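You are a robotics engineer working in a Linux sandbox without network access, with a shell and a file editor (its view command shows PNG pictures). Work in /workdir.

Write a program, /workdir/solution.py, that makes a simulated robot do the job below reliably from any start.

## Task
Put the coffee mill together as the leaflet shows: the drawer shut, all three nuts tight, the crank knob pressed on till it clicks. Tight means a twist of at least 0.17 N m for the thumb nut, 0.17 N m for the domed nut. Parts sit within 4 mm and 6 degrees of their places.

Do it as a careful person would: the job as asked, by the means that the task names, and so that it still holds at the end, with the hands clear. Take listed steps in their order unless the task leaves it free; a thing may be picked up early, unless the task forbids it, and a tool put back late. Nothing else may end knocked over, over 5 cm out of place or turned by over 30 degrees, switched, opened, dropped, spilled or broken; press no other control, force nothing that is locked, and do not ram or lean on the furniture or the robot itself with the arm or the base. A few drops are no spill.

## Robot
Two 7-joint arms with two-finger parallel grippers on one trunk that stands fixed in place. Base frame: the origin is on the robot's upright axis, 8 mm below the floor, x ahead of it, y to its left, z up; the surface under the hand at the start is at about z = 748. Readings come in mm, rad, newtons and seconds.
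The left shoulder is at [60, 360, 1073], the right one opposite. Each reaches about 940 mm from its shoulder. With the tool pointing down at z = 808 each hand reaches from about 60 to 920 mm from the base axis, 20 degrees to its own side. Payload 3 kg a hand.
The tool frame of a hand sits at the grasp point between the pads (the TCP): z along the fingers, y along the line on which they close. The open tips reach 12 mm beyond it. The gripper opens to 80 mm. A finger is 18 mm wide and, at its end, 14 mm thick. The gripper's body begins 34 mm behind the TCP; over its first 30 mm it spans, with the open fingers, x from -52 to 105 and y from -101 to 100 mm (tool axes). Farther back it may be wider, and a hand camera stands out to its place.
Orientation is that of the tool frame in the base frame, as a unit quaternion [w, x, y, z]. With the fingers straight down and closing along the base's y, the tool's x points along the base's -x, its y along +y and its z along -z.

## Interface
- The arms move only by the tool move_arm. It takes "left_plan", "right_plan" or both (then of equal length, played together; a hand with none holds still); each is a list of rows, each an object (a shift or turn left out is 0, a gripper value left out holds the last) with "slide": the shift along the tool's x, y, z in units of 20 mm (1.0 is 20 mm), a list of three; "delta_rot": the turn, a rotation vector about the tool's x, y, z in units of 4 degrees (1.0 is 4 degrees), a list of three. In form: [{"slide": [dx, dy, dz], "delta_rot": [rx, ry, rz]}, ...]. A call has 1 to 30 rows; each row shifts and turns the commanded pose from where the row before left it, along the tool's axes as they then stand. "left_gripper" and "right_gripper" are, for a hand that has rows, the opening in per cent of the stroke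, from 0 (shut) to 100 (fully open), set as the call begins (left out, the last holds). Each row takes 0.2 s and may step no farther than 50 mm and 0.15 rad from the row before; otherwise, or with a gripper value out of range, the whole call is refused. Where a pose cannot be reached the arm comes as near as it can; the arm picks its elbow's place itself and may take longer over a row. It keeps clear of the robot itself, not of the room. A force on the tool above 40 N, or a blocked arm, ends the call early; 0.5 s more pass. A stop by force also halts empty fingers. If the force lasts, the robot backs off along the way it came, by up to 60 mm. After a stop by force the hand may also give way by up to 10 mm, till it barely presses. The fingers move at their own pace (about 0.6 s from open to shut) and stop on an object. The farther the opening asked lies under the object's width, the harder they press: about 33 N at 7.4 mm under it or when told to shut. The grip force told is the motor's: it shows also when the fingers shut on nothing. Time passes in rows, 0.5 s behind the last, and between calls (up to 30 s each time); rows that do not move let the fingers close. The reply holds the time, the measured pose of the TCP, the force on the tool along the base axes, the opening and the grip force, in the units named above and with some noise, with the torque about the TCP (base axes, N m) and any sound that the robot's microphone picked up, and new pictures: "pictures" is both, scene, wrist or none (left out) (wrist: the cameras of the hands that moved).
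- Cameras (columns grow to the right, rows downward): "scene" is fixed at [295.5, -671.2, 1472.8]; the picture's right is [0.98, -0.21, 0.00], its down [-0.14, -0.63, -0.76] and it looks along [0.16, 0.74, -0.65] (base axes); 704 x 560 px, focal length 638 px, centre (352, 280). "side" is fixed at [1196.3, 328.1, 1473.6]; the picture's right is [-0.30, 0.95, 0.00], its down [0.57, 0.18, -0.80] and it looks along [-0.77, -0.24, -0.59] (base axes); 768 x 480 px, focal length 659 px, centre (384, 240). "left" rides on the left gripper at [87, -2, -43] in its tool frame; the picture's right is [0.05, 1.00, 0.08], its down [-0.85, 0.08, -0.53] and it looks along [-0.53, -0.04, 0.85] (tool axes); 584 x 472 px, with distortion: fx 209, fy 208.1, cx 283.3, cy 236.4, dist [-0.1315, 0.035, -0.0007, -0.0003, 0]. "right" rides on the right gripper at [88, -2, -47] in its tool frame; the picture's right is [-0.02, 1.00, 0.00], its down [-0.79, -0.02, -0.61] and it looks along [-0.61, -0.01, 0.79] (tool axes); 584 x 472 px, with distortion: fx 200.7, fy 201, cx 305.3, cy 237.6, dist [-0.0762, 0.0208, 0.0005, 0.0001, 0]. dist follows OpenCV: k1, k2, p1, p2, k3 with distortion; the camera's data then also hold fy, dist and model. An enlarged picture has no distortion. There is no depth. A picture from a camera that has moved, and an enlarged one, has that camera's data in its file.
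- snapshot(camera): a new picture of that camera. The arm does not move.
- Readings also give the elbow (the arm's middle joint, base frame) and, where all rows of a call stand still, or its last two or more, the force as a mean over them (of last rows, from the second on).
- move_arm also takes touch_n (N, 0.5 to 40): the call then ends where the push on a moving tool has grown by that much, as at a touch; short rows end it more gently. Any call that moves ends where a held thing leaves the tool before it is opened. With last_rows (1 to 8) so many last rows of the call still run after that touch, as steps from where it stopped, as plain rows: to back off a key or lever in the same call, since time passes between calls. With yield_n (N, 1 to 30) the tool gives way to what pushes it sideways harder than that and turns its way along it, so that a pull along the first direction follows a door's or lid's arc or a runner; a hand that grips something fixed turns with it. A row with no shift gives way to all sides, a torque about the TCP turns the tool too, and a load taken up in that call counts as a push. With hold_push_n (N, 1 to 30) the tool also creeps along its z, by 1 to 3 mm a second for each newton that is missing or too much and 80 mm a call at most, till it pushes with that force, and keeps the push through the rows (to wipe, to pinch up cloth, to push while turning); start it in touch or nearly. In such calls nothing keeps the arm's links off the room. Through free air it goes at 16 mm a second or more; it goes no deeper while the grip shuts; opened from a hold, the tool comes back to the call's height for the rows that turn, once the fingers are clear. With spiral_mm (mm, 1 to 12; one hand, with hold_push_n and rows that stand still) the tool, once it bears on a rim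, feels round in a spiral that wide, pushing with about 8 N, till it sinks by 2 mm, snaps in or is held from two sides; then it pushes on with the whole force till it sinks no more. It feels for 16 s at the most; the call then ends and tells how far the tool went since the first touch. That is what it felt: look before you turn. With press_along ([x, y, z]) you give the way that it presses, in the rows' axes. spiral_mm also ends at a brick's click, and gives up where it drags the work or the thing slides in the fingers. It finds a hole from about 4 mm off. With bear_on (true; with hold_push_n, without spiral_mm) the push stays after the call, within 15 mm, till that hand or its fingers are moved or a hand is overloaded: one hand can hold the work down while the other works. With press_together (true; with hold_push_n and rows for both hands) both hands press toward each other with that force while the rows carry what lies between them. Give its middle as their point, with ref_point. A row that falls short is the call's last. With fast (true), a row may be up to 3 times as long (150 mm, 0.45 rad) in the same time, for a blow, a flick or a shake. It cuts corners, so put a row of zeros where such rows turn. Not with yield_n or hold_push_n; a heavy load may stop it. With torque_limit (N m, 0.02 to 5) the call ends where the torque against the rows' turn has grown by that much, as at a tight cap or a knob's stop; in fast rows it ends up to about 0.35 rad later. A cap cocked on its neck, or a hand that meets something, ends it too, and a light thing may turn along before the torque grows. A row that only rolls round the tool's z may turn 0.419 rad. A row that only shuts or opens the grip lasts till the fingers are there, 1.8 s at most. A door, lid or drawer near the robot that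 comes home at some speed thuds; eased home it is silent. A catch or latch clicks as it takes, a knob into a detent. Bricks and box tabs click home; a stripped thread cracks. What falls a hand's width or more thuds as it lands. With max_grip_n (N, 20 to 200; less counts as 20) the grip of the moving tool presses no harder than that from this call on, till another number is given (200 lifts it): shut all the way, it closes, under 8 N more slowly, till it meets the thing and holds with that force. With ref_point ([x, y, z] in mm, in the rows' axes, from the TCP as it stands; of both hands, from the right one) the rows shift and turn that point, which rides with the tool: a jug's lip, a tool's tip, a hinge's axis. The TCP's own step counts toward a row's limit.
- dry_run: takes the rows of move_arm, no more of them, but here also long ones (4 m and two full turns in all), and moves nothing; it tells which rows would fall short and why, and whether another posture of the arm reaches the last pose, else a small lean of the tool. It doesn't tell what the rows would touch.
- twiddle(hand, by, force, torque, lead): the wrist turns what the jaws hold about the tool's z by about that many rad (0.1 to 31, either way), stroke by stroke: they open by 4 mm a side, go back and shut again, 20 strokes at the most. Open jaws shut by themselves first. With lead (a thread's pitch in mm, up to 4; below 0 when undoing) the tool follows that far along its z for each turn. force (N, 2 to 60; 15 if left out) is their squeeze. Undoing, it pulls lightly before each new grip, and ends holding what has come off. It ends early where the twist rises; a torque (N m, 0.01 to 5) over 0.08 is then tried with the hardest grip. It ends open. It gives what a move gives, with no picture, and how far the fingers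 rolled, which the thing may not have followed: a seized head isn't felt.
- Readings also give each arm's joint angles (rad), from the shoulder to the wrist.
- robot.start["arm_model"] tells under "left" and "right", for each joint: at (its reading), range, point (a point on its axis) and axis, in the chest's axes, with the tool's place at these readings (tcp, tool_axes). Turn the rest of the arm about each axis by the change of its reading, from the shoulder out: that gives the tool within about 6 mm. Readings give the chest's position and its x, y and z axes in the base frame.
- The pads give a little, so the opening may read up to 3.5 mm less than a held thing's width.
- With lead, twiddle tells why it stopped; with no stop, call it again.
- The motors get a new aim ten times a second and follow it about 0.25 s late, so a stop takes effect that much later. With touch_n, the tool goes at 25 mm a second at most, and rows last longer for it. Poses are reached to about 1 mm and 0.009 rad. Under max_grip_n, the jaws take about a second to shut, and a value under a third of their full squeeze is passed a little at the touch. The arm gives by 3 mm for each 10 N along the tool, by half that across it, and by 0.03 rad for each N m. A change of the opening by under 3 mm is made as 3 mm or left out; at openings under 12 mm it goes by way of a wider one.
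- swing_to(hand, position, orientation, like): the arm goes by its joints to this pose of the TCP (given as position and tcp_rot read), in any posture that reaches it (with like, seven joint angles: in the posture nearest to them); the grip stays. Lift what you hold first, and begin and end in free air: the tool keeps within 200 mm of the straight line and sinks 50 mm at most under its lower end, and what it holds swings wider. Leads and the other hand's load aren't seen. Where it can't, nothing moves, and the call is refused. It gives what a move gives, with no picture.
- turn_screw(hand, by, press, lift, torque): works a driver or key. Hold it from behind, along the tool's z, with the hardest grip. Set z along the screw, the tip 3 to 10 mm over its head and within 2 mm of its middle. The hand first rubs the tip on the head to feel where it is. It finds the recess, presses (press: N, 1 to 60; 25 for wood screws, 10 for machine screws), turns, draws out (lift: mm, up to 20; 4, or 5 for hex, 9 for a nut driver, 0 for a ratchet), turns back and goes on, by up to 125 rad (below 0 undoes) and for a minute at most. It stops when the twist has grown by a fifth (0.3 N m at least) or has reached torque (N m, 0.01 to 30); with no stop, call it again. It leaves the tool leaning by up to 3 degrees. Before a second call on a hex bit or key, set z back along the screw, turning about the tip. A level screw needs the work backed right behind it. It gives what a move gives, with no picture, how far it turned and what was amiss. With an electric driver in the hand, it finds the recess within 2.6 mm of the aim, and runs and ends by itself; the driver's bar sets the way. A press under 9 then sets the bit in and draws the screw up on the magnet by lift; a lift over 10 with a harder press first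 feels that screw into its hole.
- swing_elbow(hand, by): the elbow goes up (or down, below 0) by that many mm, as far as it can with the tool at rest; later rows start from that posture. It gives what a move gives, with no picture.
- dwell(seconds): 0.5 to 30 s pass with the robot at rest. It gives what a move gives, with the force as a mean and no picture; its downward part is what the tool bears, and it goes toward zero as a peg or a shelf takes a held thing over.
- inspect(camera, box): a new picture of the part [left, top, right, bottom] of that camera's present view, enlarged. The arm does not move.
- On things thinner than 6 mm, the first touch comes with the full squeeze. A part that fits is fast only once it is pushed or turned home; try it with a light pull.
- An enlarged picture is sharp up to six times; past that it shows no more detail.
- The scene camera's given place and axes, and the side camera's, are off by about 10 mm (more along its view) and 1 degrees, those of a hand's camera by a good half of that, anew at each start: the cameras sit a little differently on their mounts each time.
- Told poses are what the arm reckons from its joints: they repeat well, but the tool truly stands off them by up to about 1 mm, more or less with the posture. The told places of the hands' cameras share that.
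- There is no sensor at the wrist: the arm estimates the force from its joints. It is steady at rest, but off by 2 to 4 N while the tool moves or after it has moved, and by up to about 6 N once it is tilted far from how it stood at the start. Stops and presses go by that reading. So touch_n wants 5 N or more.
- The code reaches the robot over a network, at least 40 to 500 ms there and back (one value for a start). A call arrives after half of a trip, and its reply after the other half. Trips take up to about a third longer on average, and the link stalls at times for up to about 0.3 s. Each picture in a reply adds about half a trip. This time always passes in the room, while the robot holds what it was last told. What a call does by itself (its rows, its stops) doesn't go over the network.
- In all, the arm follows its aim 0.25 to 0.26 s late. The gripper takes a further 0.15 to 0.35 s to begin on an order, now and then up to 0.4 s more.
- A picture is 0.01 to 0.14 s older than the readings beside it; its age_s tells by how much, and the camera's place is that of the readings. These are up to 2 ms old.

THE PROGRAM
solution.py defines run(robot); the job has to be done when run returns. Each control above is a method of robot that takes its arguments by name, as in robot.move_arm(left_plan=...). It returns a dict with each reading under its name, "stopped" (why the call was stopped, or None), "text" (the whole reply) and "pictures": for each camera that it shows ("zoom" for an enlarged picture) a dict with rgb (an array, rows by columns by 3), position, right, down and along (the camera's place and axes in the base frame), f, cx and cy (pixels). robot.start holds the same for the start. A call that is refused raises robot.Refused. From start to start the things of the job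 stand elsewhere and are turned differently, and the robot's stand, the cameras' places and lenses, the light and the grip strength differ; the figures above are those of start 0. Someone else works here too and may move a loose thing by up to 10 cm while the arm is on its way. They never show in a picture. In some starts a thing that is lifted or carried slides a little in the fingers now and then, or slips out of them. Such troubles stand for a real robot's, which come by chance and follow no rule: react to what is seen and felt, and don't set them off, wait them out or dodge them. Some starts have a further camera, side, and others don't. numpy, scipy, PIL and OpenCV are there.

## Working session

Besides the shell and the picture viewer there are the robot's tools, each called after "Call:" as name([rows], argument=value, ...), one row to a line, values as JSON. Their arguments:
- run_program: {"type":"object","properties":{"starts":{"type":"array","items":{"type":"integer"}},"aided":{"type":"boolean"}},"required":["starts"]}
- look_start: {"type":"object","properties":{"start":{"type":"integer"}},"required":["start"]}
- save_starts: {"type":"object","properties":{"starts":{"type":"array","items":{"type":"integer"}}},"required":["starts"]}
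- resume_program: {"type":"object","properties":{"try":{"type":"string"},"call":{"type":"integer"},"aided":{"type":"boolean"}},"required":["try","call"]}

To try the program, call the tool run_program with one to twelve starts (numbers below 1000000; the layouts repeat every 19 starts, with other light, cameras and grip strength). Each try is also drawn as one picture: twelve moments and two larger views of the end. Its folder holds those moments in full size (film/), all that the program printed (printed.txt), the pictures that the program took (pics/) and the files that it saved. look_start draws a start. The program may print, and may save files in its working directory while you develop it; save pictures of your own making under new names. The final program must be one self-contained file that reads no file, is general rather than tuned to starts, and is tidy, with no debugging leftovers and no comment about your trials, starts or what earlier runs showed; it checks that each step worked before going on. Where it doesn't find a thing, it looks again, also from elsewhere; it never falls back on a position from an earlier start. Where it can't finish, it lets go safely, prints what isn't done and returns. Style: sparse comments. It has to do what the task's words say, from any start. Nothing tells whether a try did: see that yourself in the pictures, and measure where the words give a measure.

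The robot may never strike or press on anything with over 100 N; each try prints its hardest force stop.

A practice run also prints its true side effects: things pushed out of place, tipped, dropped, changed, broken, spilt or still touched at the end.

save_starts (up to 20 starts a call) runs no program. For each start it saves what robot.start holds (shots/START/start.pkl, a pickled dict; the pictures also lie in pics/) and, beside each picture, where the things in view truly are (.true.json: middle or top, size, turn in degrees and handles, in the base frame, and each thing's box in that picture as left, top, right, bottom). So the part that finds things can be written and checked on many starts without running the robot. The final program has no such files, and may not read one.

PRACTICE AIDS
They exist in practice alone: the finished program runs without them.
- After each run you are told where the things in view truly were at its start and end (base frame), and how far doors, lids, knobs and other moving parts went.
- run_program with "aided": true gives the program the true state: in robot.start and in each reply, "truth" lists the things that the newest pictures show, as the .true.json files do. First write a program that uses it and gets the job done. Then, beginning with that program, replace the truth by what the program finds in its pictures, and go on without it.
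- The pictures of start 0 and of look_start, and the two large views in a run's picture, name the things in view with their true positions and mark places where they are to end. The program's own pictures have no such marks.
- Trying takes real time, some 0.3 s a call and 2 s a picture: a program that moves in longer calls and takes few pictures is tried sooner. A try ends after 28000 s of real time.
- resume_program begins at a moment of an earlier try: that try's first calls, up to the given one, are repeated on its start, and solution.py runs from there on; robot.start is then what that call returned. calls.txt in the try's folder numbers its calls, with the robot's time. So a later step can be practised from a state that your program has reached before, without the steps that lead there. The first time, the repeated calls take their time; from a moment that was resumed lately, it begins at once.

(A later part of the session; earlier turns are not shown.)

```bash
cd /workdir && cat src/e_survey.py
```

```text
# ---------------------------------------------------------------- finding things

MILL_FIT, GOOD_FIT, SURE_FIT = 0.34, 0.42, 0.5
LEVEL, PROPPED = [3, 3, 0.05, 0, 0, 5], [3, 3, 4, 5, 5, 5]
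WORKSPACE = (240, 960, -560, 720)
LARGEST_FIRST = ['drawer', 'hopper', 'bridge', 'rest', 'crank', 'lid', 'lid', 'ring', 'holder', 'spindle', 'setting ring',
                 'knob', 'sleeve', 'domed nut', 'thumb nut', 'thumb nut']

# T: the pose at which the mesh meets this one view; pads: whether it is the mesh of the hand's own pads
Sighting = namedtuple('Sighting', 'arm view mesh T pads')


def around(point, reach):
    return point[0] - reach, point[0] + reach, point[1] - reach, point[1] + reach


def showing(maps, point):
    return [m.view for m in maps if m.view.inside(m.view.project(point))]


def covered(maps, things):
    return [edges.covered([thing.solid for thing in things]) for edges in maps]


class Survey(Bench):
    def scan(self, arm):
        """Six enlarged pictures that cover the table under and before the hand."""
        eye = (arm.T @ arm.camera)[:3, 3]
        ground = shift(*eye[:2], self.table) @ turn(EZ, lean_and_yaw(arm.T)[1])
        return arm, [arm.look(apply(ground, oblong(*ahead, *aside, 0) * (eye[2] - self.table)))
                     for ahead in ((-0.22, 0.26), (0.2, 0.76), (0.7, 1.5)) for aside in ((-0.56, 0.03), (-0.03, 0.56))]

    def edge_map(self, arm, tiles):
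        tiles = [arm.view(*tile.source) for tile in tiles]
        ground = shift(*tiles[0].eye[:2], self.table) @ turn(EZ, lean_and_yaw(tiles[0].source[1])[1])
        return EdgeMap(mosaic(tiles, apply(ground, oblong(-0.28, 1.5, -0.66, 0.66, 0) * (tiles[0].eye[2] - self.table))))

    def fit_case(self, T, edges, reach):
        """The case near T in one view, whatever its scale and the camera's errors make its height seem."""
        mesh, stances = case_mesh(), [pose((0, 0, self.table + z), T) @ turn(EZ, yaw) for z in range(-30, 41, 10) for yaw in (-3, 0, 3)]
        score, T = (search(mesh, stances, [edges], around(T[:3, 3], reach), 3, 1) or [(0.0, T)])[0]
        return (*fit(mesh, T, [edges.view], [5, 5, 10, 0.5, 0.5, 3], 4), score)

    def spot_case(self, maps):
        stances, best = [shift(z=self.table + z) @ turn(EZ, yaw) for z in (-12, 16) for yaw in np.arange(0, 180, 4.5)], (0.0, None)
        for edges in maps:
            for _, T in search(case_mesh(), stances, [edges], WORKSPACE, 5, 3):
                T, quality, score = self.fit_case(T, edges, 45)
                print('   case?', round(score, 2), round(quality, 2), T[:3, 3])  #DEV
                if min(quality, score) > GOOD_FIT and quality + score > best[0]:
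                    best = quality + score, shift(*T[:2, 3], self.table) @ turn(EZ, yaw_of(T))
        return best[1]

    def sight_case(self, arm, view):
        edges = EdgeMap(mosaic([view], apply(self.case.T, oblong(-200, 200, -200, 200, 0)), 450))
        mesh, T = case_mesh(), self.fit_case(self.case.T, edges, 90)[0]
        return Sighting(arm, view, mesh, fit(mesh, T, [view], [3, 3, 5, 0.5, 0.5, 1], 2)[0], False)

    def sight_pads(self, arm, view):
        mesh, (_, tool) = pads_mesh(view.source[2]), view.blockers.pop()
        fits = [fit(mesh, tool @ shift(z=z), [view], [1, 1, 2, 0, 0, 0.5], 2, axes=tool) for z in range(-15, 16, 3)]
        return Sighting(arm, view, mesh, best_fit(fits)[0], True)

    def calibrate(self, sightings):
        """Finds the mill's scale, the case's pose and what each arm's told poses are off by, so that all sightings agree."""
        matches = [Match(s.mesh, s.T, s.view, s.view.blockers, 3.0) for s in sightings]
        eyes = [camera_pose(s.view.source[0]) for s in sightings]
        prior = np.r_[30, 30, 30, 5, 3, [4, 4, 9, 0.8, 0.8, 0.8, 0.5, 0.5, 0.6, 0.5, 0.5] * 2]

        def state(x):
            errors = {arm: (pose(d[6:9]), shift(*d[9:]), nudge(np.eye(4), d)) for arm, d in zip(self.arms, x[5:].reshape(2, -1))}
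            return nudge(self.case.T, np.r_[x[:3], 0, 0, x[3]]), 1 + x[4] / 100, errors

        def place(x):
            case, scale, errors = state(x)
            out = []
            for s, match, eye in zip(sightings, matches, eyes):
                drift, offset, mount = errors[s.arm]
                points = apply(drift @ s.view.source[1] @ offset, match.points) if s.pads else apply(case, match.points * scale)
                out.append(match.across(s.view.project(points, drift @ eye @ mount)))
            return out

        x = settle(matches, place, np.zeros(len(prior)), prior, [200, 60, 15, 4, 2, 1.3, 1.0])
        quality = [match.pull(at, 1.2)[1].mean() for match, at in zip(matches, place(x))]
        print('calib', x[4], x[5:16], x[16:], np.array(quality))  #DEV
        if sorted(quality)[1] < GOOD_FIT:
            raise Trouble('the views of the case do not agree')
        self.case.T, scale, errors = state(x)
        self.table = self.case.T[2, 3]
        self.set_scale(scale)
        for arm in self.arms:
            arm.drift, arm.offset, arm.mount = errors[arm]

    def measure_up(self):
        """Looks at the case and at the pads with both hands and calibrates by them; gives a scan from over the case."""
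        sightings, scans = [], []
        for arm in sorted(self.arms, key=lambda arm: -norm(arm.shoulder - self.case.middle)):
            way = (self.case.middle - arm.shoulder)[:2]
            places = [[*(arm.shoulder[:2] + unit(way) * r), 0] for r in np.arange(np.clip(norm(way), 400, 680), 330, -20)]
            x, y, _ = next((p for p in places if self.berth(self.other(arm), p) is not None), places[-1])
            for yaw, height in ((-75, 285), (0, 285), (75, 285), (0, 410)):
                self.travel(arm, tool_pose((x, y, self.table + height), arm.bearing((x, y)) + yaw), 80)
                view = arm.look(apply(self.case.T, lathe((110, 0), (105, 95), (70, 170)).V))
                sightings.append(self.sight_case(arm, view))
            scans.append(self.scan(arm))
        self.calibrate(sightings)
        for arm in self.arms:
            for opening, y0, y1 in ((80, 36, 54), (80, -54, -36), (24, -25, 25)):
                if abs(arm.width - opening) > 2:
                    arm.fingers(opening)
                sightings.append(self.sight_pads(arm, arm.look(apply(arm.T, block(-11, 11, y0, y1, -13, 20).V))))
        self.calibrate(sightings)
        return scans

    def vantage(self, points, places, but=None):
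        """Takes a free hand to one of the places, turned so that its camera sees the points; tells which."""
        cloud, solids, options = self.cloud(), self.solids(points.mean(0), but), []
        for arm in (arm for arm in self.arms if not arm.load):
            handy = (*(arm.shoulder[:2] + [430, 0]), self.table + 360)
            for k, p in enumerate([*places, *np.linspace(places[-1], handy, 4)[1:]]):
                for twist in range(-120, 121, 40):
                    T = arm.drawn_in(tool_pose(p, arm.easy_yaw(p) + twist), 50)
                    x, y, z = apply(inv(T @ arm.camera), points).T
                    seen = (np.abs(x) < z) & (y > -0.9 * z) & (y < 0.38 * z) & ~hidden(points, (T @ arm.camera)[:3, 3], solids)
                    remote = 0.5 * k ** 0.7 + 4 * (k >= len(places)) + norm(T[:3, 3] - p) / 100
                    options.append((arm.strain(T) - 10 * seen.mean() + remote + arm.miss(T)[0] / 800, arm, T))
        for cost, arm, T in sorted(options, key=lambda option: option[0]):
            if cost < np.inf and self.room(arm, T, 80, cloud) > 22 and self.reaches(arm, T):
                self.travel(arm, T, 80)
                return arm
        raise Trouble('found no place to look from')

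    def find_front(self):
        """Turns the case's model so that its front is the side with the bright plate."""
        x, z = np.mgrid[-38:39:2, 65:72:2].reshape(2, -1)
        places = [(aside, *place) for place in ((-130, 250), (-170, 320), (-90, 210)) for aside in (0, -100, 100)]
        for T in sorted((self.case.T, self.case.T @ turn(EZ, 180)), key=lambda T: -T[0, 1]):
            strip = apply(T, np.c_[x, 0 * x - CASE_FRONT - 0.3, z] * self.scale)
            view = self.vantage(strip + 3 * EZ, apply(T, places)).look(self.case.corners())
            pixels = view.project(strip)
            if (view.inside(pixels) & ~hidden(strip + EZ, view.eye, self.solids(strip[0]) + view.blockers)).mean() > 0.7:
                light = sample(view.rgb, pixels)[:, :2].mean(1) + 5
                ratio = np.percentile(light[np.abs(x) < 21], 65) / np.percentile(light[np.abs(x) > 27], 65)
                print('front', round(ratio, 2), apply(inv(T), view.eye))  #DEV
                self.case.T = T if ratio > 1.3 else T @ turn(EZ, 180)
                return
        raise Trouble('neither the front nor the back of the case can be seen')

    def resting(self, thing, tilt, height=0.0):
        """The pose of a thing that lies on the table with that tilt, its middle over the base's origin."""
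        x, y, _ = apply(tilt, thing.mesh.corners().mean(0))
        return shift(-x, -y, self.table + height - apply(tilt, thing.mesh.V)[:, 2].min()) @ tilt

    def lies(self, thing):
        """The usual ways for a thing to lie, and the others."""
        upright = [self.resting(thing, np.eye(4), z) for z in (0, REST_TOP)]
        tipped = [self.resting(thing, tilt) for tilt in TIPPED.get(thing.kind, [])]
        if thing.kind in ('knob', 'holder') or thing.kind == 'spindle' and self.ground is not None:
            return upright[:1] + tipped[:1], tipped[1:]
        return upright if thing.kind == 'bridge' else upright[:1], tipped

    def candidates(self, thing, maps, area, lies):
        """Where the thing may be, as (pose, quality), if it lies in one of the given ways."""
        mesh, stances, found = thing.mesh, [], []
        step = np.clip(np.ptp(mesh.V, axis=0)[:2].min() / 12, 2, 4).round()
        for T in lies:
            n = TURNS.get(thing.kind, ROUND) if abs(T[2, 2]) > 0.999 else 1
            radius = norm(apply(T, mesh.V)[:, :2], axis=1).max()
            yaws = [0] if n == ROUND else np.arange(0, 360 / n, np.degrees(1.6 * step / radius))
            stances += [turn(EZ, yaw) @ T for yaw in yaws]
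        for _, T in search(mesh, stances, maps, area, step, 8) if stances else []:
            views = showing(maps, apply(T, mesh.corners().mean(0)))
            found += [self.judge(thing, T, views, [3, 3, 0.3, 0, 0, 6], 4)] if views else []
        return sorted(found, key=lambda f: -f[1])

    def judge(self, thing, T, views, prior, reach):
        """The pose of a thing near T, and how much what lies there looks like it."""
        T, quality = self.refit(thing, views, prior, reach, T)
        points = apply(T, thing.mesh.cloud()[::3])
        others, colours = self.solids(points.mean(0), thing), [np.zeros((1, 3))]
        for view in views:
            pixels = view.project(points[~hidden(points, view.eye, others + view.blockers)])
            colours.append(sample(view.rgb, pixels[view.inside(pixels)]))
        r, g, b = np.log(np.median(np.vstack(colours), axis=0) + 8.0)
        colour = np.array([r - g, g - b, (r + g + b) / 3])
        off_colour = norm(colour - np.clip(colour, *STUFF.get(thing.kind, WOOD)))
        overlap = [t.encloses(points).mean() - 0.4 * (t.kind != 'leaflet') for t in self.things
                   if t is not thing and t.size < 2.5 * thing.size or t.kind == 'leaflet']
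        unseen = 1 - max(map(len, colours)) / len(points)
        sunk = self.table - points[:, 2].min()
        doubts = [min(0.4 * off_colour, 0.2), 0.5 * max(overlap, default=0), unseen - 0.55, 0.1 * (sunk - 1.2)]
        return T, quality - np.maximum(doubts, 0).sum()

    def recognise(self, thing, views, leeway=0.0):
        """Corrects a loose thing's pose by close views; tells whether it is there."""
        T, quality = self.judge(thing, thing.T, views, LEVEL, 5)
        reverse, inverse = (pose(thing.middle) @ turn(axis, 180) @ pose(-thing.middle) @ thing.T for axis in (EZ, EX))
        if thing.kind == 'thumb nut':
            T, quality = clearly_better(self.judge(thing, inverse, views, LEVEL, 5), (T, quality))
        if thing.kind == 'setting ring':
            hole = square_hole().scaled(self.scale)
            yaw = max((0, -30, 30), key=lambda yaw: fit(hole, T @ turn(EZ, yaw), views, [0.3, 0.3, 0, 0, 0, 1], 0.6)[1])
            T, quality = self.judge(thing, T @ turn(EZ, yaw), views, LEVEL, 2)
        if quality < 0.6:
            starts = (reverse, LEVEL), (thing.T, PROPPED), (shift(z=4) @ thing.T, PROPPED)
            T, quality = clearly_better(best_fit(self.judge(thing, P, views, prior, 4) for P, prior in starts), (T, quality))
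        rival = 0.0
        if thing.kind in LOOK_ALIKE and T[2, 2] > -0.9:
            own, rival = (fit(self.meshes[kind], T, views, LEVEL, 3)[1] for kind in (thing.kind, LOOK_ALIKE[thing.kind]))
            rival -= own
        print('  see', thing.kind, ps(T), round(quality, 2), round(rival, 2))  #DEV
        if quality + leeway < (GOOD_FIT if thing.kind in STUFF else MILL_FIT) or rival > 0:
            return False
        thing.T = T
        return True

    def look_at(self, thing):
        x, y, z = thing.middle
        arm = self.vantage(thing.corners(), [(x, y, z + h) for h in (130, 220, 310)], thing)
        return arm.look(thing.corners(15))

    def look_closer(self, thing, starts):
        """Looks from near at where the thing seems to be, trying every way that it may lie there."""
        views, level = [self.look_at(thing)], shift(z=thing.cloud()[:, 2].min() - self.table)
        found = [self.judge(thing, T, views, LEVEL, 5) for T in starts]
        if best_fit(found)[1] < 0.6:
            maps = [EdgeMap(mosaic(views, thing.corners(25)))]
            for lie in sum(self.lies(thing), []):
                found += [self.judge(thing, T, views, LEVEL, 3)
                          for T, _ in self.candidates(thing, maps, around(thing.middle, 80), [level @ lie])[:2]]
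        thing.T = best_fit(found)[0]
        return self.recognise(thing, views)

    def single_out(self, thing, found):
        """Takes the best of the candidates if it is plainly the thing; else looks at them more closely."""
        def apart(A, B):
            return min(norm(apply(A @ S - B, thing.mesh.corners()), axis=1).max() for S in thing.turns()) > 16

        found = sorted(found, key=lambda f: -f[1])
        found = [f for k, f in enumerate(found) if f[1] > 0.27 and all(apart(f[0], T) for T, _ in found[:k])]
        print(' find', thing.kind, [(f[0][:2, 3].round().tolist(), round(float(f[1]), 2)) for f in found[:3]])  #DEV
        if not found or thing.kind not in self.grips and found[0][1] < 0.3:
            return False
        before, (thing.T, quality) = thing.T, found[0]
        wanted = LARGEST_FIRST.count(thing.kind) - sum(t.kind == thing.kind for t in self.things)
        sure = quality > SURE_FIT and sum(q > quality - 0.05 for _, q in found) <= wanted and thing.kind != 'domed nut'
        if sure or thing.kind not in self.grips:
            return True
        places = np.array([apply(T, thing.mesh.corners().mean(0)) for T, _ in found])
        alike = norm(places - places[:, None], axis=2) < 20
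        for k in [k for k in range(len(found)) if not alike[k, :k].any()][:6]:
            thing.T = found[k][0]
            if self.look_closer(thing, [found[j][0] for j in np.flatnonzero(alike[k])]):
                return True
        thing.T = before
        return False

    def find_leaflet(self, maps):
        stances = [shift(z=self.table) @ turn(EZ, yaw) for yaw in np.arange(-125, -55, 2.5)]
        views, found = [m.view for m in maps], []
        for width in range(380, 470, 11):
            bars, solid = leaflet_meshes(width)
            rim = bars[0] + bars[1] + bars[2]
            for _, T in search(rim, stances, maps, (620, 940, -360, 600), 5, 2):
                T = fit(rim, T, views, [5, 5, 1, 0, 0, 2], 6, [self.case.solid])[0]
                quality = np.mean([fit(bar, T, views, [3, 1, 0, 0, 0, 0], 3, [self.case.solid], T)[1] for bar in bars])
                found.append((quality, Thing('leaflet', solid, T)))
        quality, leaflet = max(found, key=lambda f: f[0], default=(0, None))
        print('leaflet', round(quality, 2), leaflet and leaflet.middle)  #DEV
        self.things += [leaflet] if quality > 0.25 else []

    def find_parts(self, maps):
        self.find_leaflet(covered(maps, self.things))
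        missing = []
        for kind in LARGEST_FIRST:
            thing = Thing(kind, self.meshes[kind], np.eye(4))
            found = self.candidates(thing, covered(maps, self.things), WORKSPACE, self.lies(thing)[0])
            (self.things if self.single_out(thing, found) else missing).append(thing)
        for thing in missing:
            if thing.kind in self.grips:
                self.find_anywhere(thing)
                self.things.append(thing)

    def sweep(self, x, height):
        """Scans from three places across the table."""
        scans = []
        for y in self.middle + np.array([-350, 0, 350]):
            arm = min(self.arms, key=lambda arm: abs(arm.shoulder[1] - y))
            self.travel(arm, tool_pose((x, y, self.table + height), 0), None if arm.load else 80)
            scans.append(self.scan(arm))
        return scans

    def find_anywhere(self, thing):
        for x, height in ((420, 390), (620, 390)):
            if self.find_in(thing, self.sweep(x, height), WORKSPACE):
                return
        raise Trouble(f'the {thing.kind} is nowhere to be seen')

    def check_others(self, thing, maps):
        """Follows up the loose parts that a falling or shifted thing has knocked aside."""
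        for other in (t for t in self.loose() if t not in (thing, *(arm.load for arm in self.arms)) and t.size > thing.size / 4):
            views = showing(maps, other.middle)
            if views and self.judge(other, other.T, views, LEVEL, 2)[1] < GOOD_FIT:
                rest = covered(maps, [t for t in self.things if t not in (thing, other)])
                found = self.candidates(other, rest, around(other.middle, 80), sum(self.lies(other), []))
                print('  other', other.kind, [(ps(T), round(q, 2)) for T, q in found[:1]])  #DEV
                other.T = found[0][0] if found and found[0][1] > SURE_FIT else other.T

    def find_in(self, thing, scans, area):
        """Seeks the thing on the bare table, then before, in and on the other things."""
        maps, lies = [self.edge_map(*scan) for scan in scans], sum(self.lies(thing), [])
        self.check_others(thing, maps)
        others = [t for t in self.things if t is not thing]
        bare = covered(maps, others)
        if self.single_out(thing, [f for lie in lies for f in self.candidates(thing, bare, area, [lie])]):
            return True
        maps = covered(maps, [t for t in others if t.size < 1.2 * thing.size or t.kind == 'leaflet'])
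        found = self.candidates(thing, maps, area, lies)
        for other in (t for t in others if t.kind in PERCHES and showing(maps, t.middle)):
            level = shift(z=other.T[2, 3] + PERCHES[other.kind] * self.scale - self.table)
            found += [(T, quality) for T, quality in self.candidates(thing, maps, around(other.middle, 80), level @ lies)
                      if box_gap(other.mesh.box(), other.T, apply(T, thing.mesh.V)) < 1]
        return self.single_out(thing, [f for f in found if f[1] > GOOD_FIT])

    def find_again(self, thing):
        self.roomy, (x, y, _) = False, thing.middle
        arm = self.vantage(oblong(*around((x, y), 90), self.table + 20), [(x, y, self.table + 360)], thing)
        scan, area = self.scan(arm), around((x, y), 160)
        if thing is self.case:
            stances = [pose((0, 0, thing.T[2, 3]), thing.T) @ turn(EZ, yaw) for yaw in range(-88, 89, 4)]
            for _, T in search(self.mill_mesh(), stances, [self.edge_map(*scan)], area, 4, 1):
                self.shift_mill(T)
            self.sight_mill([arm.look(thing.corners(30))], 6)
            return
        T, quality = self.find_on_mill(thing)
        if quality > SURE_FIT or not self.find_in(thing, [scan], area):
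            thing.T = T
            if quality < GOOD_FIT:
                self.find_anywhere(thing)
        thing.guesses = []

    def find_on_mill(self, thing):
        starts = [self.case.T @ T for T in thing.guesses]
        if not starts:
            return thing.T, 0.0
        thing.T = starts[len(starts) // 2]
        views = [self.look_at(thing)]
        T, quality = best_fit(self.refit(thing, views, PROPPED, 4, T) for T in starts)
        print('  on mill?', ps(inv(self.case.T) @ T), round(quality, 2))  #DEV
        return T, quality

    def sight_mill(self, views, reach=2.0, moves=(np.eye(4),), least=0.0):
        """Corrects the pose of the mill as a whole, if the views show it off by at least that much."""
        mesh, prior = self.mill_mesh(), [reach, reach, 0.5, 0, 0, reach / 2]
        start = pose((*self.case.T[:2, 3], self.table), self.case.T)
        T, quality = best_fit(fit(mesh, start @ move, views, prior, reach) for move in moves)
        if quality < SURE_FIT and reach > 2:
            moves = [shift(x, y) @ turn(EZ, yaw) for x, y, _ in circle(6, 0, 6) for yaw in (-3, 3)]
            T, quality = clearly_better(best_fit(fit(mesh, start @ move, views, prior, reach) for move in moves), (T, quality))
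        print('  mill', ps(inv(self.case.T) @ T), round(quality, 2))  #DEV
        if quality + self.case.leeway < MILL_FIT:
            raise Trouble('the mill is not where it was', self.case)
        if not self.case.near(T, least):
            self.shift_mill(T)

    def survey(self):
        for arm in self.arms:
            arm.move(shift(z=max(self.table + 360 - arm.T[2, 3], 1)) @ arm.T, rest=0)
        self.things, scans = [], []
        for x in (395, 560):
            scans += self.sweep(x, 408)
            T = self.spot_case([self.edge_map(*scan) for scan in scans[-3:]])
            if T is not None:
                break
        else:
            raise Trouble('the case is nowhere to be seen')
        self.case = Thing('case', self.meshes['case'], T)
        self.things, self.middle = [self.case], T[1, 3] - 50
        scans += self.measure_up()
        self.find_parts([self.edge_map(*scan) for scan in scans])
        self.find_front()
        self.ground = cv2.convexHull(np.float32(self.cloud()[:, :2]))
```

```bash
cd /workdir && cat src/f_hands.py
```

```text
# ---------------------------------------------------------------- taking and putting down

def pair(picks, places):
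    """The cheapest way to take a thing and put it down with one arm and grip."""
    ways = [(a, b) for b in places for a in picks if a.arm is b.arm and a.grip is b.grip]
    return min(ways, key=lambda way: way[0].cost + way[1].cost, default=None)


def cheapest(holds, count=None):
    return sorted(holds, key=lambda hold: hold.cost)[:count]


def short_of(fitting, way):
    """The part's pose on the case when it has that far still to go."""
    return pose(way * (-EY if fitting.kind == 'drawer' else EZ)) @ fitting.seat


class Handler(Survey):
    def take(self, thing, hold, lift=25.0):
        arm, G = hold.arm, hold.grip.G
        if arm.load is thing:
            return
        print('take', thing.kind, arm.side, round(hold.cost, 1), 'lean', round(angle(-(hold.T @ G)[:3, 2], EZ)), 'open', round(hold.opening - hold.grip.width), now())  #DEV
        thing.T, views = hold.T, []
        over = max(thing.cloud()[:, 2].max() - (thing.T @ G)[2, 3] + TIP + 6, 14)
        self.travel(arm, shift(z=60) @ drawn_back(thing.T @ G, over), hold.opening)
        for margin in (14, 6):
            views.append(arm.look(thing.corners(margin)))
            if not self.recognise(thing, views[-1:], 0.05 * len(views) + thing.leeway):
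                raise Trouble(f'the {thing.kind} is not where it was', thing)
            if not thing.near(hold.T):
                raise Trouble(f'the {thing.kind} lies otherwise than it seemed to')
            thing.T = self.refit(thing, views, [1, 1, 0.5 * (len(views) - 1), 0, 0, 1], 1.2)[0]
            arm.move(drawn_back(thing.T @ G, over), 12)
        floor = min(thing.cloud()[:, 2].min(), self.table + 1) + 1.3
        T = shift(z=max(floor - box_floors(hand_boxes(hold.opening), thing.T @ G).min(), 0)) @ thing.T @ G
        course = between(arm.aim, drawn_back(T, 4), 3) + between(drawn_back(T, 4), T, 1)
        if not arm.follow(course, touch_n=12) and arm.miss(T)[0] > 2:
            raise Trouble(f'the fingers met something by the {thing.kind}', thing)
        arm.home_in(T, tries=2)
        arm.fingers(0)
        print('  width', arm.width, round(hold.grip.width, 1), arm.squeeze, 'z', round(thing.cloud()[:, 2].min() - self.table, 1))  #DEV
        if abs(arm.width - hold.grip.width) > 2.5 or arm.width < 0.5:
            raise Trouble(f'the fingers missed the {thing.kind}', thing)
        arm.load, arm.grip, arm.hold, arm.bias = thing, hold.grip, inv(arm.T) @ thing.T, np.eye(4)
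        if np.ptp(thing.mesh.V, axis=0).max() < 45:
            self.gauge_hold(arm)
        arm.move(shift(z=lift) @ arm.aim, 6)
        if thing.kind == 'drawer' and box_gap(thing.mesh.box(), thing.T, self.case.cloud()) < 10:
            arm.move(pose(20 * unit((thing.middle - self.case.middle) * [1, 1, 0])) @ arm.aim, 6)

    def fit_load(self, arm, view, slip=np.eye(4)):
        rolls, sway = ((0, -4, 4), 2.0) if arm.load.kind == 'hopper' else ((0,), 0.3)
        starts = [arm.T @ slip @ turn(EX, roll) @ arm.hold @ inv(arm.bias) for roll in rolls]
        return best_fit(self.refit(arm.load, [view], (0.8, 0.5, 0.6, sway, 3, 2), 3, T, arm.T) for T in starts)

    def gauge_hold(self, arm):
        """Finds what one view of a small load is off by, while the table still bears it."""
        thing = arm.load
        view = arm.look(thing.corners(6))
        thing.T = self.refit(thing, [view], [1, 1, 0, 0, 0, 2], 2)[0]
        arm.hold = inv(arm.T) @ thing.T
        arm.bias = inv(self.fit_load(arm, view)[0]) @ thing.T
        print('  bias', ps(arm.bias))  #DEV

    def check_hold(self, arm):
        """Finds how the load sits in the fingers."""
        thing = arm.load
        thing.T = arm.T @ arm.hold
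        view = arm.look(thing.corners(6))
        T, quality = self.fit_load(arm, view)
        if quality < SURE_FIT:
            within_pads = np.clip(TIP - 2 - apply(arm.hold, thing.mesh.V)[:, 2].min(), 5, 25)
            slips = [shift(z=z) @ turn(EY, pitch) for z in np.arange(0, within_pads, 4) for pitch in (-24, -10, -4, 0, 4, 10, 24)]
            T, quality = clearly_better(best_fit(self.fit_load(arm, view, slip) for slip in slips), (T, quality))
        print('  inhand', ps(inv(thing.T) @ T @ arm.bias), round(quality, 2), arm.width, 'vs grip', ps(inv(arm.T) @ T @ arm.bias @ arm.grip.G))  #DEV
        if quality < MILL_FIT or not arm.holds_load():
            raise Trouble(f'the {thing.kind} has slipped', thing)
        thing.T = T @ arm.bias
        arm.hold = inv(arm.T) @ thing.T
        if angle(arm.hold[:3, 2], inv(arm.grip.G)[:3, 2]) > 9:
            arm.grip = Grip(inv(arm.hold), arm.grip.width, 0.0, False)
            raise Trouble(f'the {thing.kind} has turned in the fingers')

    def let_go(self, arm, opening):
        arm.load.T, arm.load = arm.T @ arm.hold, None
        arm.fingers(opening)
        arm.aim = arm.T
        arm.move(drawn_back(arm.T, 35), 8)

    def set_down(self, hold):
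        arm, thing = hold.arm, hold.arm.load
        T = hold.T @ inv(arm.hold)
        arm.touch(shift(z=4) @ T, step=4) or arm.touch(shift(z=-2.5) @ T)
        height = arm.T[2, 3] - T[2, 3]
        print('  set down', ps(inv(hold.T) @ arm.T @ arm.hold))  #DEV
        if height > 5 and thing is not self.case:
            raise Trouble(f'something lies where the {thing.kind} was to go')
        self.let_go(arm, hold.opening)
        thing.T = hold.T

    def carry(self, thing, pick, place):
        print('carry', thing.kind, 'to', ps(place.T))  #DEV
        arm = place.arm
        self.take(thing, pick)
        self.travel(arm, shift(z=32) @ place.T @ inv(arm.hold))
        if thing in self.lost:
            arm.touch(shift(z=-4) @ place.T @ inv(arm.hold), step=2)
            self.let_go(arm, place.opening)
            return
        self.check_hold(arm)
        arm.move(shift(z=18) @ place.T @ inv(arm.hold))
        self.set_down(place)
        if all(abs(angle(place.T[:3, 2], EZ) - angle(lie[:3, 2], EZ)) > 2 for lie in self.lies(thing)[0]):
            self.find_again(thing)

    def claimed(self, site, points, margin):
        """Which points are in the way of the case as it goes to the site, and which in the drawer's way there."""
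        def within(T, a, y0, y1):
            x, y, _ = apply(inv(T), points).T / self.scale
            return (np.abs(x) < a + margin) & (y > y0 - margin) & (y < y1 + margin)

        swept = np.zeros(len(points), bool)
        if not self.case.near(site):
            for T in between(self.case.T, site, 30, 0.3):
                swept |= within(T, 74, -66, 66)
        return swept, within(site, 47, -200, 0) | within(site, 118, -310, -70) & (points[:, 2] > self.table + 62)

    def pushers(self, site, cloud, margin=10):
        """The arms that can push the drawer shut."""
        tools = [shift(z=z) @ site @ self.sized(short_of(LEAFLET[0], way) @ AT_DRAWER_KNOB)
                 for way, z in ((66 + margin, 38), (60 + margin, 0), (-margin / 2, 0))]
        arms = [arm for arm in self.arms if all(arm.strain(T) < np.inf and self.reaches(arm, T)
                                                and min(box_gap(*box, cloud) for box in arm.bulk(T, 0)) > margin for T in tools)]
        return sorted(arms, key=lambda arm: arm.strain(tools[1]) + arm.miss(tools[0])[0] / 300)

    def grown(self, site, count=None):
        """Points on the mill as it will stand at the site with so many of its parts, and on all that stays."""
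        parts = [apply(site @ self.sized(f.seat), self.meshes[f.kind].cloud()) for f in LEAFLET[:count]]
        gone = [t for t in self.loose() if t.kind != 'spindle' or len(parts) >= 2]
        return np.vstack([apply(site, self.case.mesh.cloud()), *parts, self.cloud(*self.mill(), *gone)])

    def picks(self, thing):
        held = [Hold(0.0, arm, arm.grip, thing.T, 0.0) for arm in self.arms if arm.load is thing]
        return held or cheapest(self.holds(thing, thing.T))

    def places(self, thing, fitting, site, cloud=None):
        """The holds from which the thing can be fitted."""
        exact = [grip for grip in self.grips[thing.kind] if grip.exact]
        goal, entry = (site @ self.sized(short_of(fitting, way)) for way in (fitting.release, fitting.depth + 10))
        for hold in self.holds(thing, goal, exact, cloud=cloud):
            if self.reaches(hold.arm, entry @ inv(goal) @ hold.T @ hold.grip.G):
                yield hold

    def in_the_way(self, thing, points, margin):
        swept, before = self.claimed(self.site, points, margin)
        return swept if thing.kind == 'drawer' or self.closed else swept | before

    def spots(self, thing, cloud, *teams):
        """Free places on the table that an arm of each team reaches, the handiest first."""
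        grid = np.mgrid[WORKSPACE[0]:WORKSPACE[1]:12, WORKSPACE[2]:WORKSPACE[3]:12].reshape(2, -1).T.astype(float)
        size = np.ptp(thing.mesh.V, axis=0)[:2].min() / 2 + thing.size / 20
        free = cKDTree(cloud[:, :2]).query(grid)[0] - size
        tall = cKDTree(cloud[cloud[:, 2] > self.table + 55, :2]).query(grid)[0]
        cost = 80 / np.clip(free, 1, 60) + 300 / np.clip(tall, 1, 130) + norm(grid - thing.middle[:2], axis=1) / 300
        for arms in teams:
            cost += np.min([((norm(grid - arm.shoulder[:2], axis=1) - 550) / 190) ** 8 for arm in arms], 0)
        usable = (free > 8) & ~self.in_the_way(thing, np.c_[grid, 0 * free], size + 20)
        found = []
        for p in grid[usable][np.argsort(cost[usable])]:
            if cv2.pointPolygonTest(self.ground, p, True) > 30 + 40 * thing.tipped() and all(norm(p - other) > 45 for other in found):
                found.append(p)
        return found[:16]

    def overturn(self, thing, picks):
        """A way to turn a tipped thing as far toward upright as a hand can, for it to fall on from there."""
        cloud = self.cloud(thing)
        spots = {arm: self.spots(thing, cloud, [arm])[:3] for arm in self.arms}
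        ways = [(max(slant(pick.grip) - lean, 0), pick) for pick in picks for lean in (15, 25, 35, 45, 50)]
        if thing.kind == 'drawer':
            ways = [(max(tilt, 90 * (tilt > 35)), pick) for tilt, pick in ways]  # by way of standing on its end
        for tilt, pick in sorted(ways, key=lambda way: way[0] + way[1].cost):
            lie = self.resting(thing, turn(unit(np.cross(EZ, pick.grip.G[:3, 2])), tilt))
            lies = [shift(*spot) @ turn(EZ, yaw) @ lie for spot in spots[pick.arm] for yaw in range(0, 360, 45)]
            places = cheapest(hold for T in lies if box_gap(thing.mesh.box(), T, cloud) > 6
                              for hold in self.holds(thing, T, [pick.grip], [pick.arm], cloud))
            if places:
                return pick, places[0]
        raise Trouble(f'found no way to turn the {thing.kind} over')

    def push(self, thing, way, level, course):
        """Pushes the thing with the shut fingertips, from that level on; tells whether a hand could get at it.

        course: the tips' way from where they meet the thing, as (ahead, up).
        """
        points, cloud = thing.cloud(), self.cloud(thing)
        cloud, points = cloud[norm(cloud - thing.middle, axis=1) < 420], points[points[:, 2] > self.table + level - 3]
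        first = points.mean(0) + way * ((points - points.mean(0)) @ way).min()
        axes = shift(*first[:2], self.table + level) @ turn(EZ, np.degrees(np.arctan2(way[1], way[0])))
        options = []
        for lean, yaw in np.mgrid[-42:43:21, 0:360:90].reshape(2, -1).T:
            tool = shift(-14 if yaw % 180 else -9, -lean / 7) @ turn(EX, lean) @ turn(EZ, yaw) @ DOWN @ shift(z=-TIP)
            tools = [axes @ shift(ahead, 0, up) @ tool for ahead, up in [(-6, 30), (-6, 0), (0, 0), *course]]
            options += [(max(map(arm.strain, tools)), arm, tools) for arm in self.arms]
        for strain, arm, tools in sorted(options, key=lambda option: option[0]):
            if strain < np.inf and all(self.room(arm, T, 0, cloud) > 2 and self.reaches(arm, T) for T in tools):
                print('push', thing.kind, arm.side, ps(thing.T), way, course, now())  #DEV
                self.travel(arm, tools[0], 0)
                arm.follow([T for A, B in zip(tools, tools[1:]) for T in between(A, B, 4)], touch_n=10)
                arm.move(shift(z=40) @ arm.aim, 8)
                thing.T = pose(way * course[-1][0]) @ thing.T
                self.find_again(thing)
                return True
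        return False

    def topple(self, thing):
        """Pushes over a thing that stands on an edge."""
        height = thing.cloud()[:, 2].max() - self.table
        way = unit((0.1 * thing.T[:3, 1] - thing.T[:3, 2]) * [1, 1, 0])
        return self.push(thing, way, height - 7, [(0.5 * height, 0.1 * height), (min(1.5 * height, 55), 0.1 * height)])

    def shove(self, thing):
        """Pushes a thing that the fingers can't get round toward where it has more room."""
        points, tree, moves = thing.cloud()[::5, :2], cKDTree(self.cloud(thing)[:, :2]), []
        for way in circle(1, 0, 24):
            ends = []
            for ahead in range(15, 136, 15):
                gap, T = tree.query(points + ahead * way[:2])[0].mean(), pose(ahead * way) @ thing.T
                if (gap < min(tree.query(points)[0].mean() - 1.5, thing.size / 2)
                        or cv2.pointPolygonTest(self.ground, (thing.middle + ahead * way)[:2], True) < -20):
                    break
                ease = sum(1 for _ in islice(self.holds(thing, T), 4))
                ends.append((ahead / 10 - min(gap, 50) / 2 - 15 * ease, way, ahead))
            moves += sorted(ends, key=lambda end: end[0])[:1]
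        level = np.clip(thing.middle[2] - self.table - 4, 2, 8)
        return any(self.push(thing, way, level, [(ahead / 2, 0), (ahead, 0)]) for _, way, ahead in sorted(moves, key=lambda m: m[0]))

    def detour(self, thing, picks, places):
        """A way to put the thing where it can be taken with a grip that suits its place."""
        if thing.tipped() or thing.kind not in ('knob', 'spindle') and all(slant(h.grip) > 50 for h in picks):
            return self.overturn(thing, picks)
        later = np.vstack([self.cloud(thing, *self.mill()), self.grown(self.site)])
        cloud = np.vstack([later, self.case.cloud()])
        lying = thing.kind in ('knob', 'spindle') and all(slant(h.grip) > 38 for h in picks)
        places = [h for h in places if not lying or slant(h.grip) > 38]
        lie, yaws = self.lies(thing)[0][lying], range(0, 360 if lying else 360 // len(thing.turns()), 30)
        picks, places = ([h for arm in self.arms for h in cheapest((h for h in holds if h.arm is arm), 4)]
                         for holds in (picks, places))
        for spot in self.spots(thing, cloud, {h.arm for h in picks}, {h.arm for h in places}) if picks and places else []:
            ways = []
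            for T in (shift(*spot) @ turn(EZ, yaw) @ lie for yaw in yaws):
                points = apply(T, thing.mesh.cloud())
                if (box_gap(thing.mesh.box(), T, cloud) > 9 and not self.in_the_way(thing, points, 17).any()
                        and (thing.kind != 'spindle' or self.closed or self.pushers(self.site, points))):
                    then = pair([h for b in places for h in self.holds(thing, T, [b.grip], [b.arm], later)], places)
                    first = then and pair(picks, [h for a in picks for h in self.holds(thing, T, [a.grip], [a.arm])])
                    ways += [first + then] if first else []
            if ways:
                return min(ways, key=lambda way: sum(h.cost for h in way))[:2]
        raise Trouble(f'found no way to take the {thing.kind}')

    def put_aside(self, thing, picks):
        fitting = next(f for f in LEAFLET if f.kind == thing.kind)
        places = self.places(thing, fitting, self.site, self.grown(self.site, LEAFLET.index(fitting)))
        self.carry(thing, *self.detour(thing, picks, list(places)))

    def unload(self, but=None):
        for arm in self.arms:
            if arm.load and arm.load is not but:
                self.put_aside(arm.load, self.picks(arm.load))

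    def uncover(self, thing):
        """Clears away what lies on the thing or keeps the fingers from it; gives the ways to take it."""
        picks, tree = self.picks(thing), cKDTree(thing.cloud()[:, :2])
        others = [(tree.query(t.cloud()[:, :2])[0], t) for t in self.loose() if t is not thing]
        others.sort(key=lambda o: (o[1].kind == 'spindle', o[0].min()))
        wanted = cheapest(self.holds(thing, thing.T, cloud=self.cloud(*self.loose())), 1) if not picks else []
        for gaps, other in others if not any(arm.load for arm in self.arms) else []:
            lies_on = (gaps < 2.5).mean() > 0.05 and other.middle[2] > thing.middle[2]
            bars = not picks and any(self.finger_room(h.arm, h.T @ h.grip.G, h.grip.width, other.cloud())[0] < 3 for h in wanted)
            holds = (lies_on or bars) and self.picks(other)
            if holds:
                self.put_aside(other, holds)
                picks = self.picks(thing)
        return picks

    def get_at(self, thing):
        """Does what it takes for the fingers to get round the thing; gives the ways to take it."""
        self.unload(thing)
        for _ in range(4):
            if thing.tipped() and thing.kind in ('drawer', 'bridge', 'lid') and not self.picks(thing) and self.topple(thing):
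                continue
            picks = self.uncover(thing)
            if picks:
                return picks
            if not self.shove(thing):
                break
        raise Trouble(f'found no way to get at the {thing.kind}', thing)

    def next_part(self, fitting):
        loads = [arm.load for arm in self.arms]
        return max((t for t in self.loose() if t.kind == fitting.kind), key=lambda t: (t in loads, t.middle[2] > self.table + 90))

    def fetch(self, thing, fitting):
        """Takes the thing with a grip from which it can be fitted."""
        for _ in range(6):
            picks, places = self.get_at(thing), list(self.places(thing, fitting, self.case.T))
            way = pair(picks, places)
            if way:
                self.take(thing, way[0])
                return way[1]
            self.carry(thing, *self.detour(thing, picks, places))
        raise Trouble(f'found no way to take the {thing.kind}')
```

```bash
cd /workdir && cat src/g_site.py src/i_job.py
```

```text
# ---------------------------------------------------------------- making room

class Planner(Handler):
    def post(self, site, bearing, out=0.0):
        """The tool's pose where its shut fingers stand in the crank's way."""
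        return pose(site[:3, 3]) @ turn(EZ, bearing) @ self.sized(shift(88 + out, 0, 184)) @ turn(EY, 45) @ DOWN @ turn(EZ, 180)

    def teams(self, site, crank_yaw):
        """Ways for one arm to turn the domed nut while the other stops the crank, as (cost, arm, the other's bearing)."""
        nut = apply(site, [0, 0, 200 * self.scale])
        for arm in self.arms:
            other = self.other(arm)
            for aside in (0, -15, 15, -30, 30, -45):
                bearing = other.bearing(nut) + 180 + aside * other.sign
                tools = [(arm, tool_pose(nut + z * EZ, bearing + yaw)) for z, yaw in ((0, -45), (0, 45), (90, 0))]
                tools += [(other, self.post(site, bearing, out)) for out in (0, 70)]
                cost = sum(a.strain(T) for a, T in tools) / 3 + abs(aside + 10) / 20
                if cost < np.inf and abs(wrap(bearing - crank_yaw)) > 25 and all(a.posture(T) is not None for a, T in tools):
                    yield cost, arm, bearing

    def boxed_in(self, thing, site):
        """Whether the mill, at the site or a little nearer, will keep the hands from the thing when its turn comes."""
        count = max(k for k, f in enumerate(LEAFLET) if f.kind == thing.kind)
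        nearer = pose(6 * unit((thing.middle - site[:3, 3]) * [1, 1, 0]) + 2 * EZ) @ site
        return not any(self.holds(thing, thing.T, cloud=self.grown(nearer, count)))

    def suits(self, site, staying):
        return (self.pushers(site, staying) and any(self.teams(site, yaw_of(site)))
                and all(any(self.places(self.part(f.kind), f, site, self.grown(site, k))) for k, f in enumerate(LEAFLET))
                and (site is self.case.T or self.case_hold(site)))

    def case_hold(self, site):
        """The best hold in which the case can be slid to the site."""
        cloud = self.cloud(self.case, *(t for t in self.loose() if t.kind != 'spindle'))
        holds = []
        for hold in self.holds(self.case, self.case.T, cloud=cloud):
            tools = [T @ hold.grip.G for T in between(self.case.T, site, 30, 0.25)]
            cost = hold.cost + max(map(hold.arm.strain, tools))
            if cost < np.inf and all(self.room(hold.arm, T, hold.opening, cloud) > 14 and self.reaches(hold.arm, T) for T in tools):
                holds.append(hold._replace(cost=cost))
        return min(holds, key=lambda hold: hold.cost, default=None)

    def sites(self, strict):
        """Poses of the case in which the mill might be built, those with the least shifting about first."""
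        things = [t for t in self.things if t not in self.mill()]
        clouds = [t.cloud()[::len(t.cloud()) // (600 if t.kind == 'leaflet' else 120) + 1] for t in things]
        points, owner = np.vstack(clouds), np.repeat(np.arange(len(things)), list(map(len, clouds)))
        kinds = np.array([t.kind for t in things])
        stuck = [t for t in self.loose() if not any(self.holds(t, t.T, cloud=self.grown(self.case.T, 2 * (t.kind == 'spindle'))))
                 and any(self.holds(t, t.T, cloud=self.cloud(*self.mill(), *self.loose())))]
        movable = [t in self.loose() and t not in stuck for t in things]
        bother = np.where(movable, 1.0 + 8 * (kinds == 'spindle') + (kinds == 'drawer'), 100.0)
        shoulders = np.array([arm.shoulder[:2] for arm in self.arms])
        in_reach = np.array([norm(shoulders - t.middle[:2], axis=1) < 800 for t in things])
        direct = [hold for hold in self.picks(self.part('drawer')) if hold.grip.exact]
        entry, sites = self.sized(short_of(LEAFLET[0], 110)), []
        for x, y, yaw in np.mgrid[-160:161:20, -160:161:20, -165:166:15].reshape(3, -1).T:
            site = shift(x, y) @ self.case.T @ turn(EZ, yaw) if x or y or yaw else self.case.T
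            spans = norm(shoulders - site[:2, 3], axis=1)
            swept, before = self.claimed(site, points, 13)
            moved = ~in_reach[:, spans < 750].any(1) & movable
            moved[owner[swept | before & (kinds[owner] != 'drawer')]] = True
            moved[kinds == 'drawer'] |= all(hold.arm.strain(site @ entry @ hold.grip.G) == np.inf for hold in direct)
            cost = bother[moved].sum() + ((spans.min() - 540) / 170) ** 8
            cost += (site is not self.case.T) * (1.2 + np.hypot(x, y) / 150 + abs(yaw) / 150)
            if cost < 100 and (x == y == 0 or cv2.pointPolygonTest(self.ground, site[:2, 3], True) > 80):
                sites.append((cost, site, ~moved & (kinds != 'drawer')))
        given = []
        for cost, site, stays in sorted(sites, key=lambda s: s[0]):
            if (all(norm(apply(site - T, self.case.mesh.corners()), axis=1).max() > 35 for T in given)
                    and not any(self.boxed_in(t, site) for t in stuck if strict) and self.suits(site, points[stays[owner]])):
                print('site', round(cost, 1), ps(site), 'from', ps(self.case.T))  #DEV
                given.append(site)
                yield site

    def choose_site(self):
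        tried = []
        for strict in (True, False):
            for site in islice(self.sites(strict), 6):
                tried.append((Rehearsal(self).steps_done(site), site))
                if tried[-1][0] == len(LEAFLET):
                    return site
        if not tried:
            raise Trouble('found no room to build the mill in')
        return max(tried, key=lambda t: t[0])[1]

    def slide_case(self, site, hold):
        self.unload()
        self.take(self.case, hold, 9)
        start = self.case.T
        hold.arm.go([shift(z=9) @ T @ inv(hold.arm.hold) for T in between(start, site, 7, 0.06)])
        self.set_down(hold._replace(T=site))
        self.case.T = start
        self.shift_mill(site)
        self.find_again(self.case)
        if not self.case.near(site):
            raise Trouble('the case is not yet where it was to go')

    def move_in(self, site):
        """Puts aside what is in the way or could not be reached later, and slides the case to its site."""
        self.goal, hold = site, site is not self.case.T and self.case_hold(site)
        for thing in sorted(self.loose(), key=lambda t: -t.middle[2]):
            if self.in_the_way(thing, thing.cloud(), 11).any() or self.boxed_in(thing, site) and self.picks(thing):
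                self.put_aside(thing, self.get_at(thing))
        if hold:
            self.slide_case(site, hold)
        self.goal, self.roomy = None, True

    def make_room(self):
        self.move_in(self.choose_site())


class Rehearsal(Planner):
    """Goes through the job on a copy of the model, with the robot at rest."""

    def __init__(self, planner):
        vars(self).update(vars(planner))
        self.things, self.arms = list(map(copy, self.things)), list(map(copy, self.arms))
        self.case = self.part('case')
        for arm in self.arms:
            arm.load = None

    def take(self, thing, hold, lift=0.0):
        pass

    def carry(self, thing, pick, place):
        tipped, thing.T = thing.tipped(), place.T
        if tipped:
            self.topple(thing)

    def topple(self, thing):
        thing.T = shift(*thing.middle[:2]) @ self.lies(thing)[0][0]
        return True

    def shove(self, thing):
        return False

    def slide_case(self, site, hold):
        self.shift_mill(site)

    def steps_done(self, site):
        try:
            self.move_in(site)
            for fitting in LEAFLET[len(self.mill()) - 1:]:
                thing, self.closed = self.next_part(fitting), fitting.kind != 'drawer'
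                self.fetch(thing, fitting)
                thing.T, thing.seated = self.on_case(fitting.seat), True
        except Trouble as trouble:  #DEV
            print('  rehearsal:', trouble)  #DEV
        except Trouble:
            pass
        return len(self.mill()) - 1


# ---------------------------------------------------------------- the job

class Job(Fitter):
    def free_hands(self):
        """Notes loads that are gone, and takes empty hands off whatever they are on."""
        for arm in self.arms:
            arm.rows([STILL] * 2)
            arm.aim = arm.T
            if arm.load and not arm.holds_load():
                thing, arm.load = arm.load, None
                if thing is not self.case:
                    thing.T = shift(*arm.T[:2, 3]) @ self.resting(thing, np.eye(4))
                self.lost.append(thing)
            if not arm.load and arm.squeeze > 5 and arm.width > 2:
                arm.fingers(arm.width + 7)
            if arm.load and arm.load is self.case:
                T = arm.T @ arm.hold
                self.set_down(Hold(0.0, arm, arm.grip, shift(*T[:2, 3], self.table) @ turn(EZ, yaw_of(T)), arm.width + 7))
                self.lost.append(self.case)
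            elif arm.T[2, 3] < self.table + 290:
                arm.touch(arm.drawn_in(drawn_back(arm.T, 30)), 12, 4)
                arm.touch(arm.drawn_in(shift(z=50) @ arm.aim), 12, 5)
            if arm.tangled():
                arm.follow(between(arm.aim, shift(z=self.table + 380 - arm.T[2, 3]) @ arm.aim, 15))
                arm.swing(self.berth(arm, self.other(arm).shoulder))

    def recover(self):
        self.free_hands()
        while self.lost:
            thing = self.lost[0]
            if any(arm.load is thing for arm in self.arms):
                self.put_aside(thing, self.picks(thing))
            before = thing.T
            self.find_again(thing)
            thing.leeway = min(thing.leeway + 0.06, 0.15) if thing.near(before, 3) else 0.0
            self.lost = [t for t in self.lost if t is not thing]

    def insist(self, step, *args):
        for attempt in range(10):
            try:
                if attempt:
                    self.recover()
                return step(*args)
            except Exception as trouble:
                print(f'{trouble}; trying again')
                on_trouble(self, trouble)  #DEV
                self.lost += getattr(trouble, 'things', ())
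                last = trouble
        raise Trouble(str(last))

    def fit_part(self, fitting):
        thing = self.mount(fitting)
        finish = {'drawer': self.shut, 'thumb nut': self.tighten, 'domed nut': self.tighten, 'knob': self.press}
        if fitting.kind in finish:
            save(self, (15 - len(self.mill()) + 1, thing))  #DEV
            try:
                finish[fitting.kind](thing, fitting)
            except Exception as trouble:
                print(traceback.format_exc() if not isinstance(trouble, Trouble) else '>'.join(f.name for f in traceback.extract_tb(trouble.__traceback__)))  #DEV
                thing.seated, thing.guesses = False, list(inv(self.case.T) @ self.halts(fitting))
                raise Trouble(str(trouble), self.case, thing)

    def assemble(self, undone):
        while undone:
            self.insist(self.fit_part, undone[0])
            if undone[0].kind in ('domed nut', 'knob'):
                self.insist(self.point_crank)
            undone.pop(0)
            save(self, (len(undone), None))  #DEV

    def withdraw(self):
        self.unload()
        self.park()


def run(robot):
    job, undone = Job(robot), list(LEAFLET)
    try:
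        job.insist(job.survey)
        job.insist(job.make_room)
        job.assemble(undone)
        print('The mill is put together.')
    except Trouble as trouble:
        print(f'Gave up: {trouble}. Not done: {", ".join(f.kind for f in undone)}.')
    try:
        job.insist(job.withdraw)
    except Trouble as trouble:
        print(f'The hands are not clear: {trouble}.')
```

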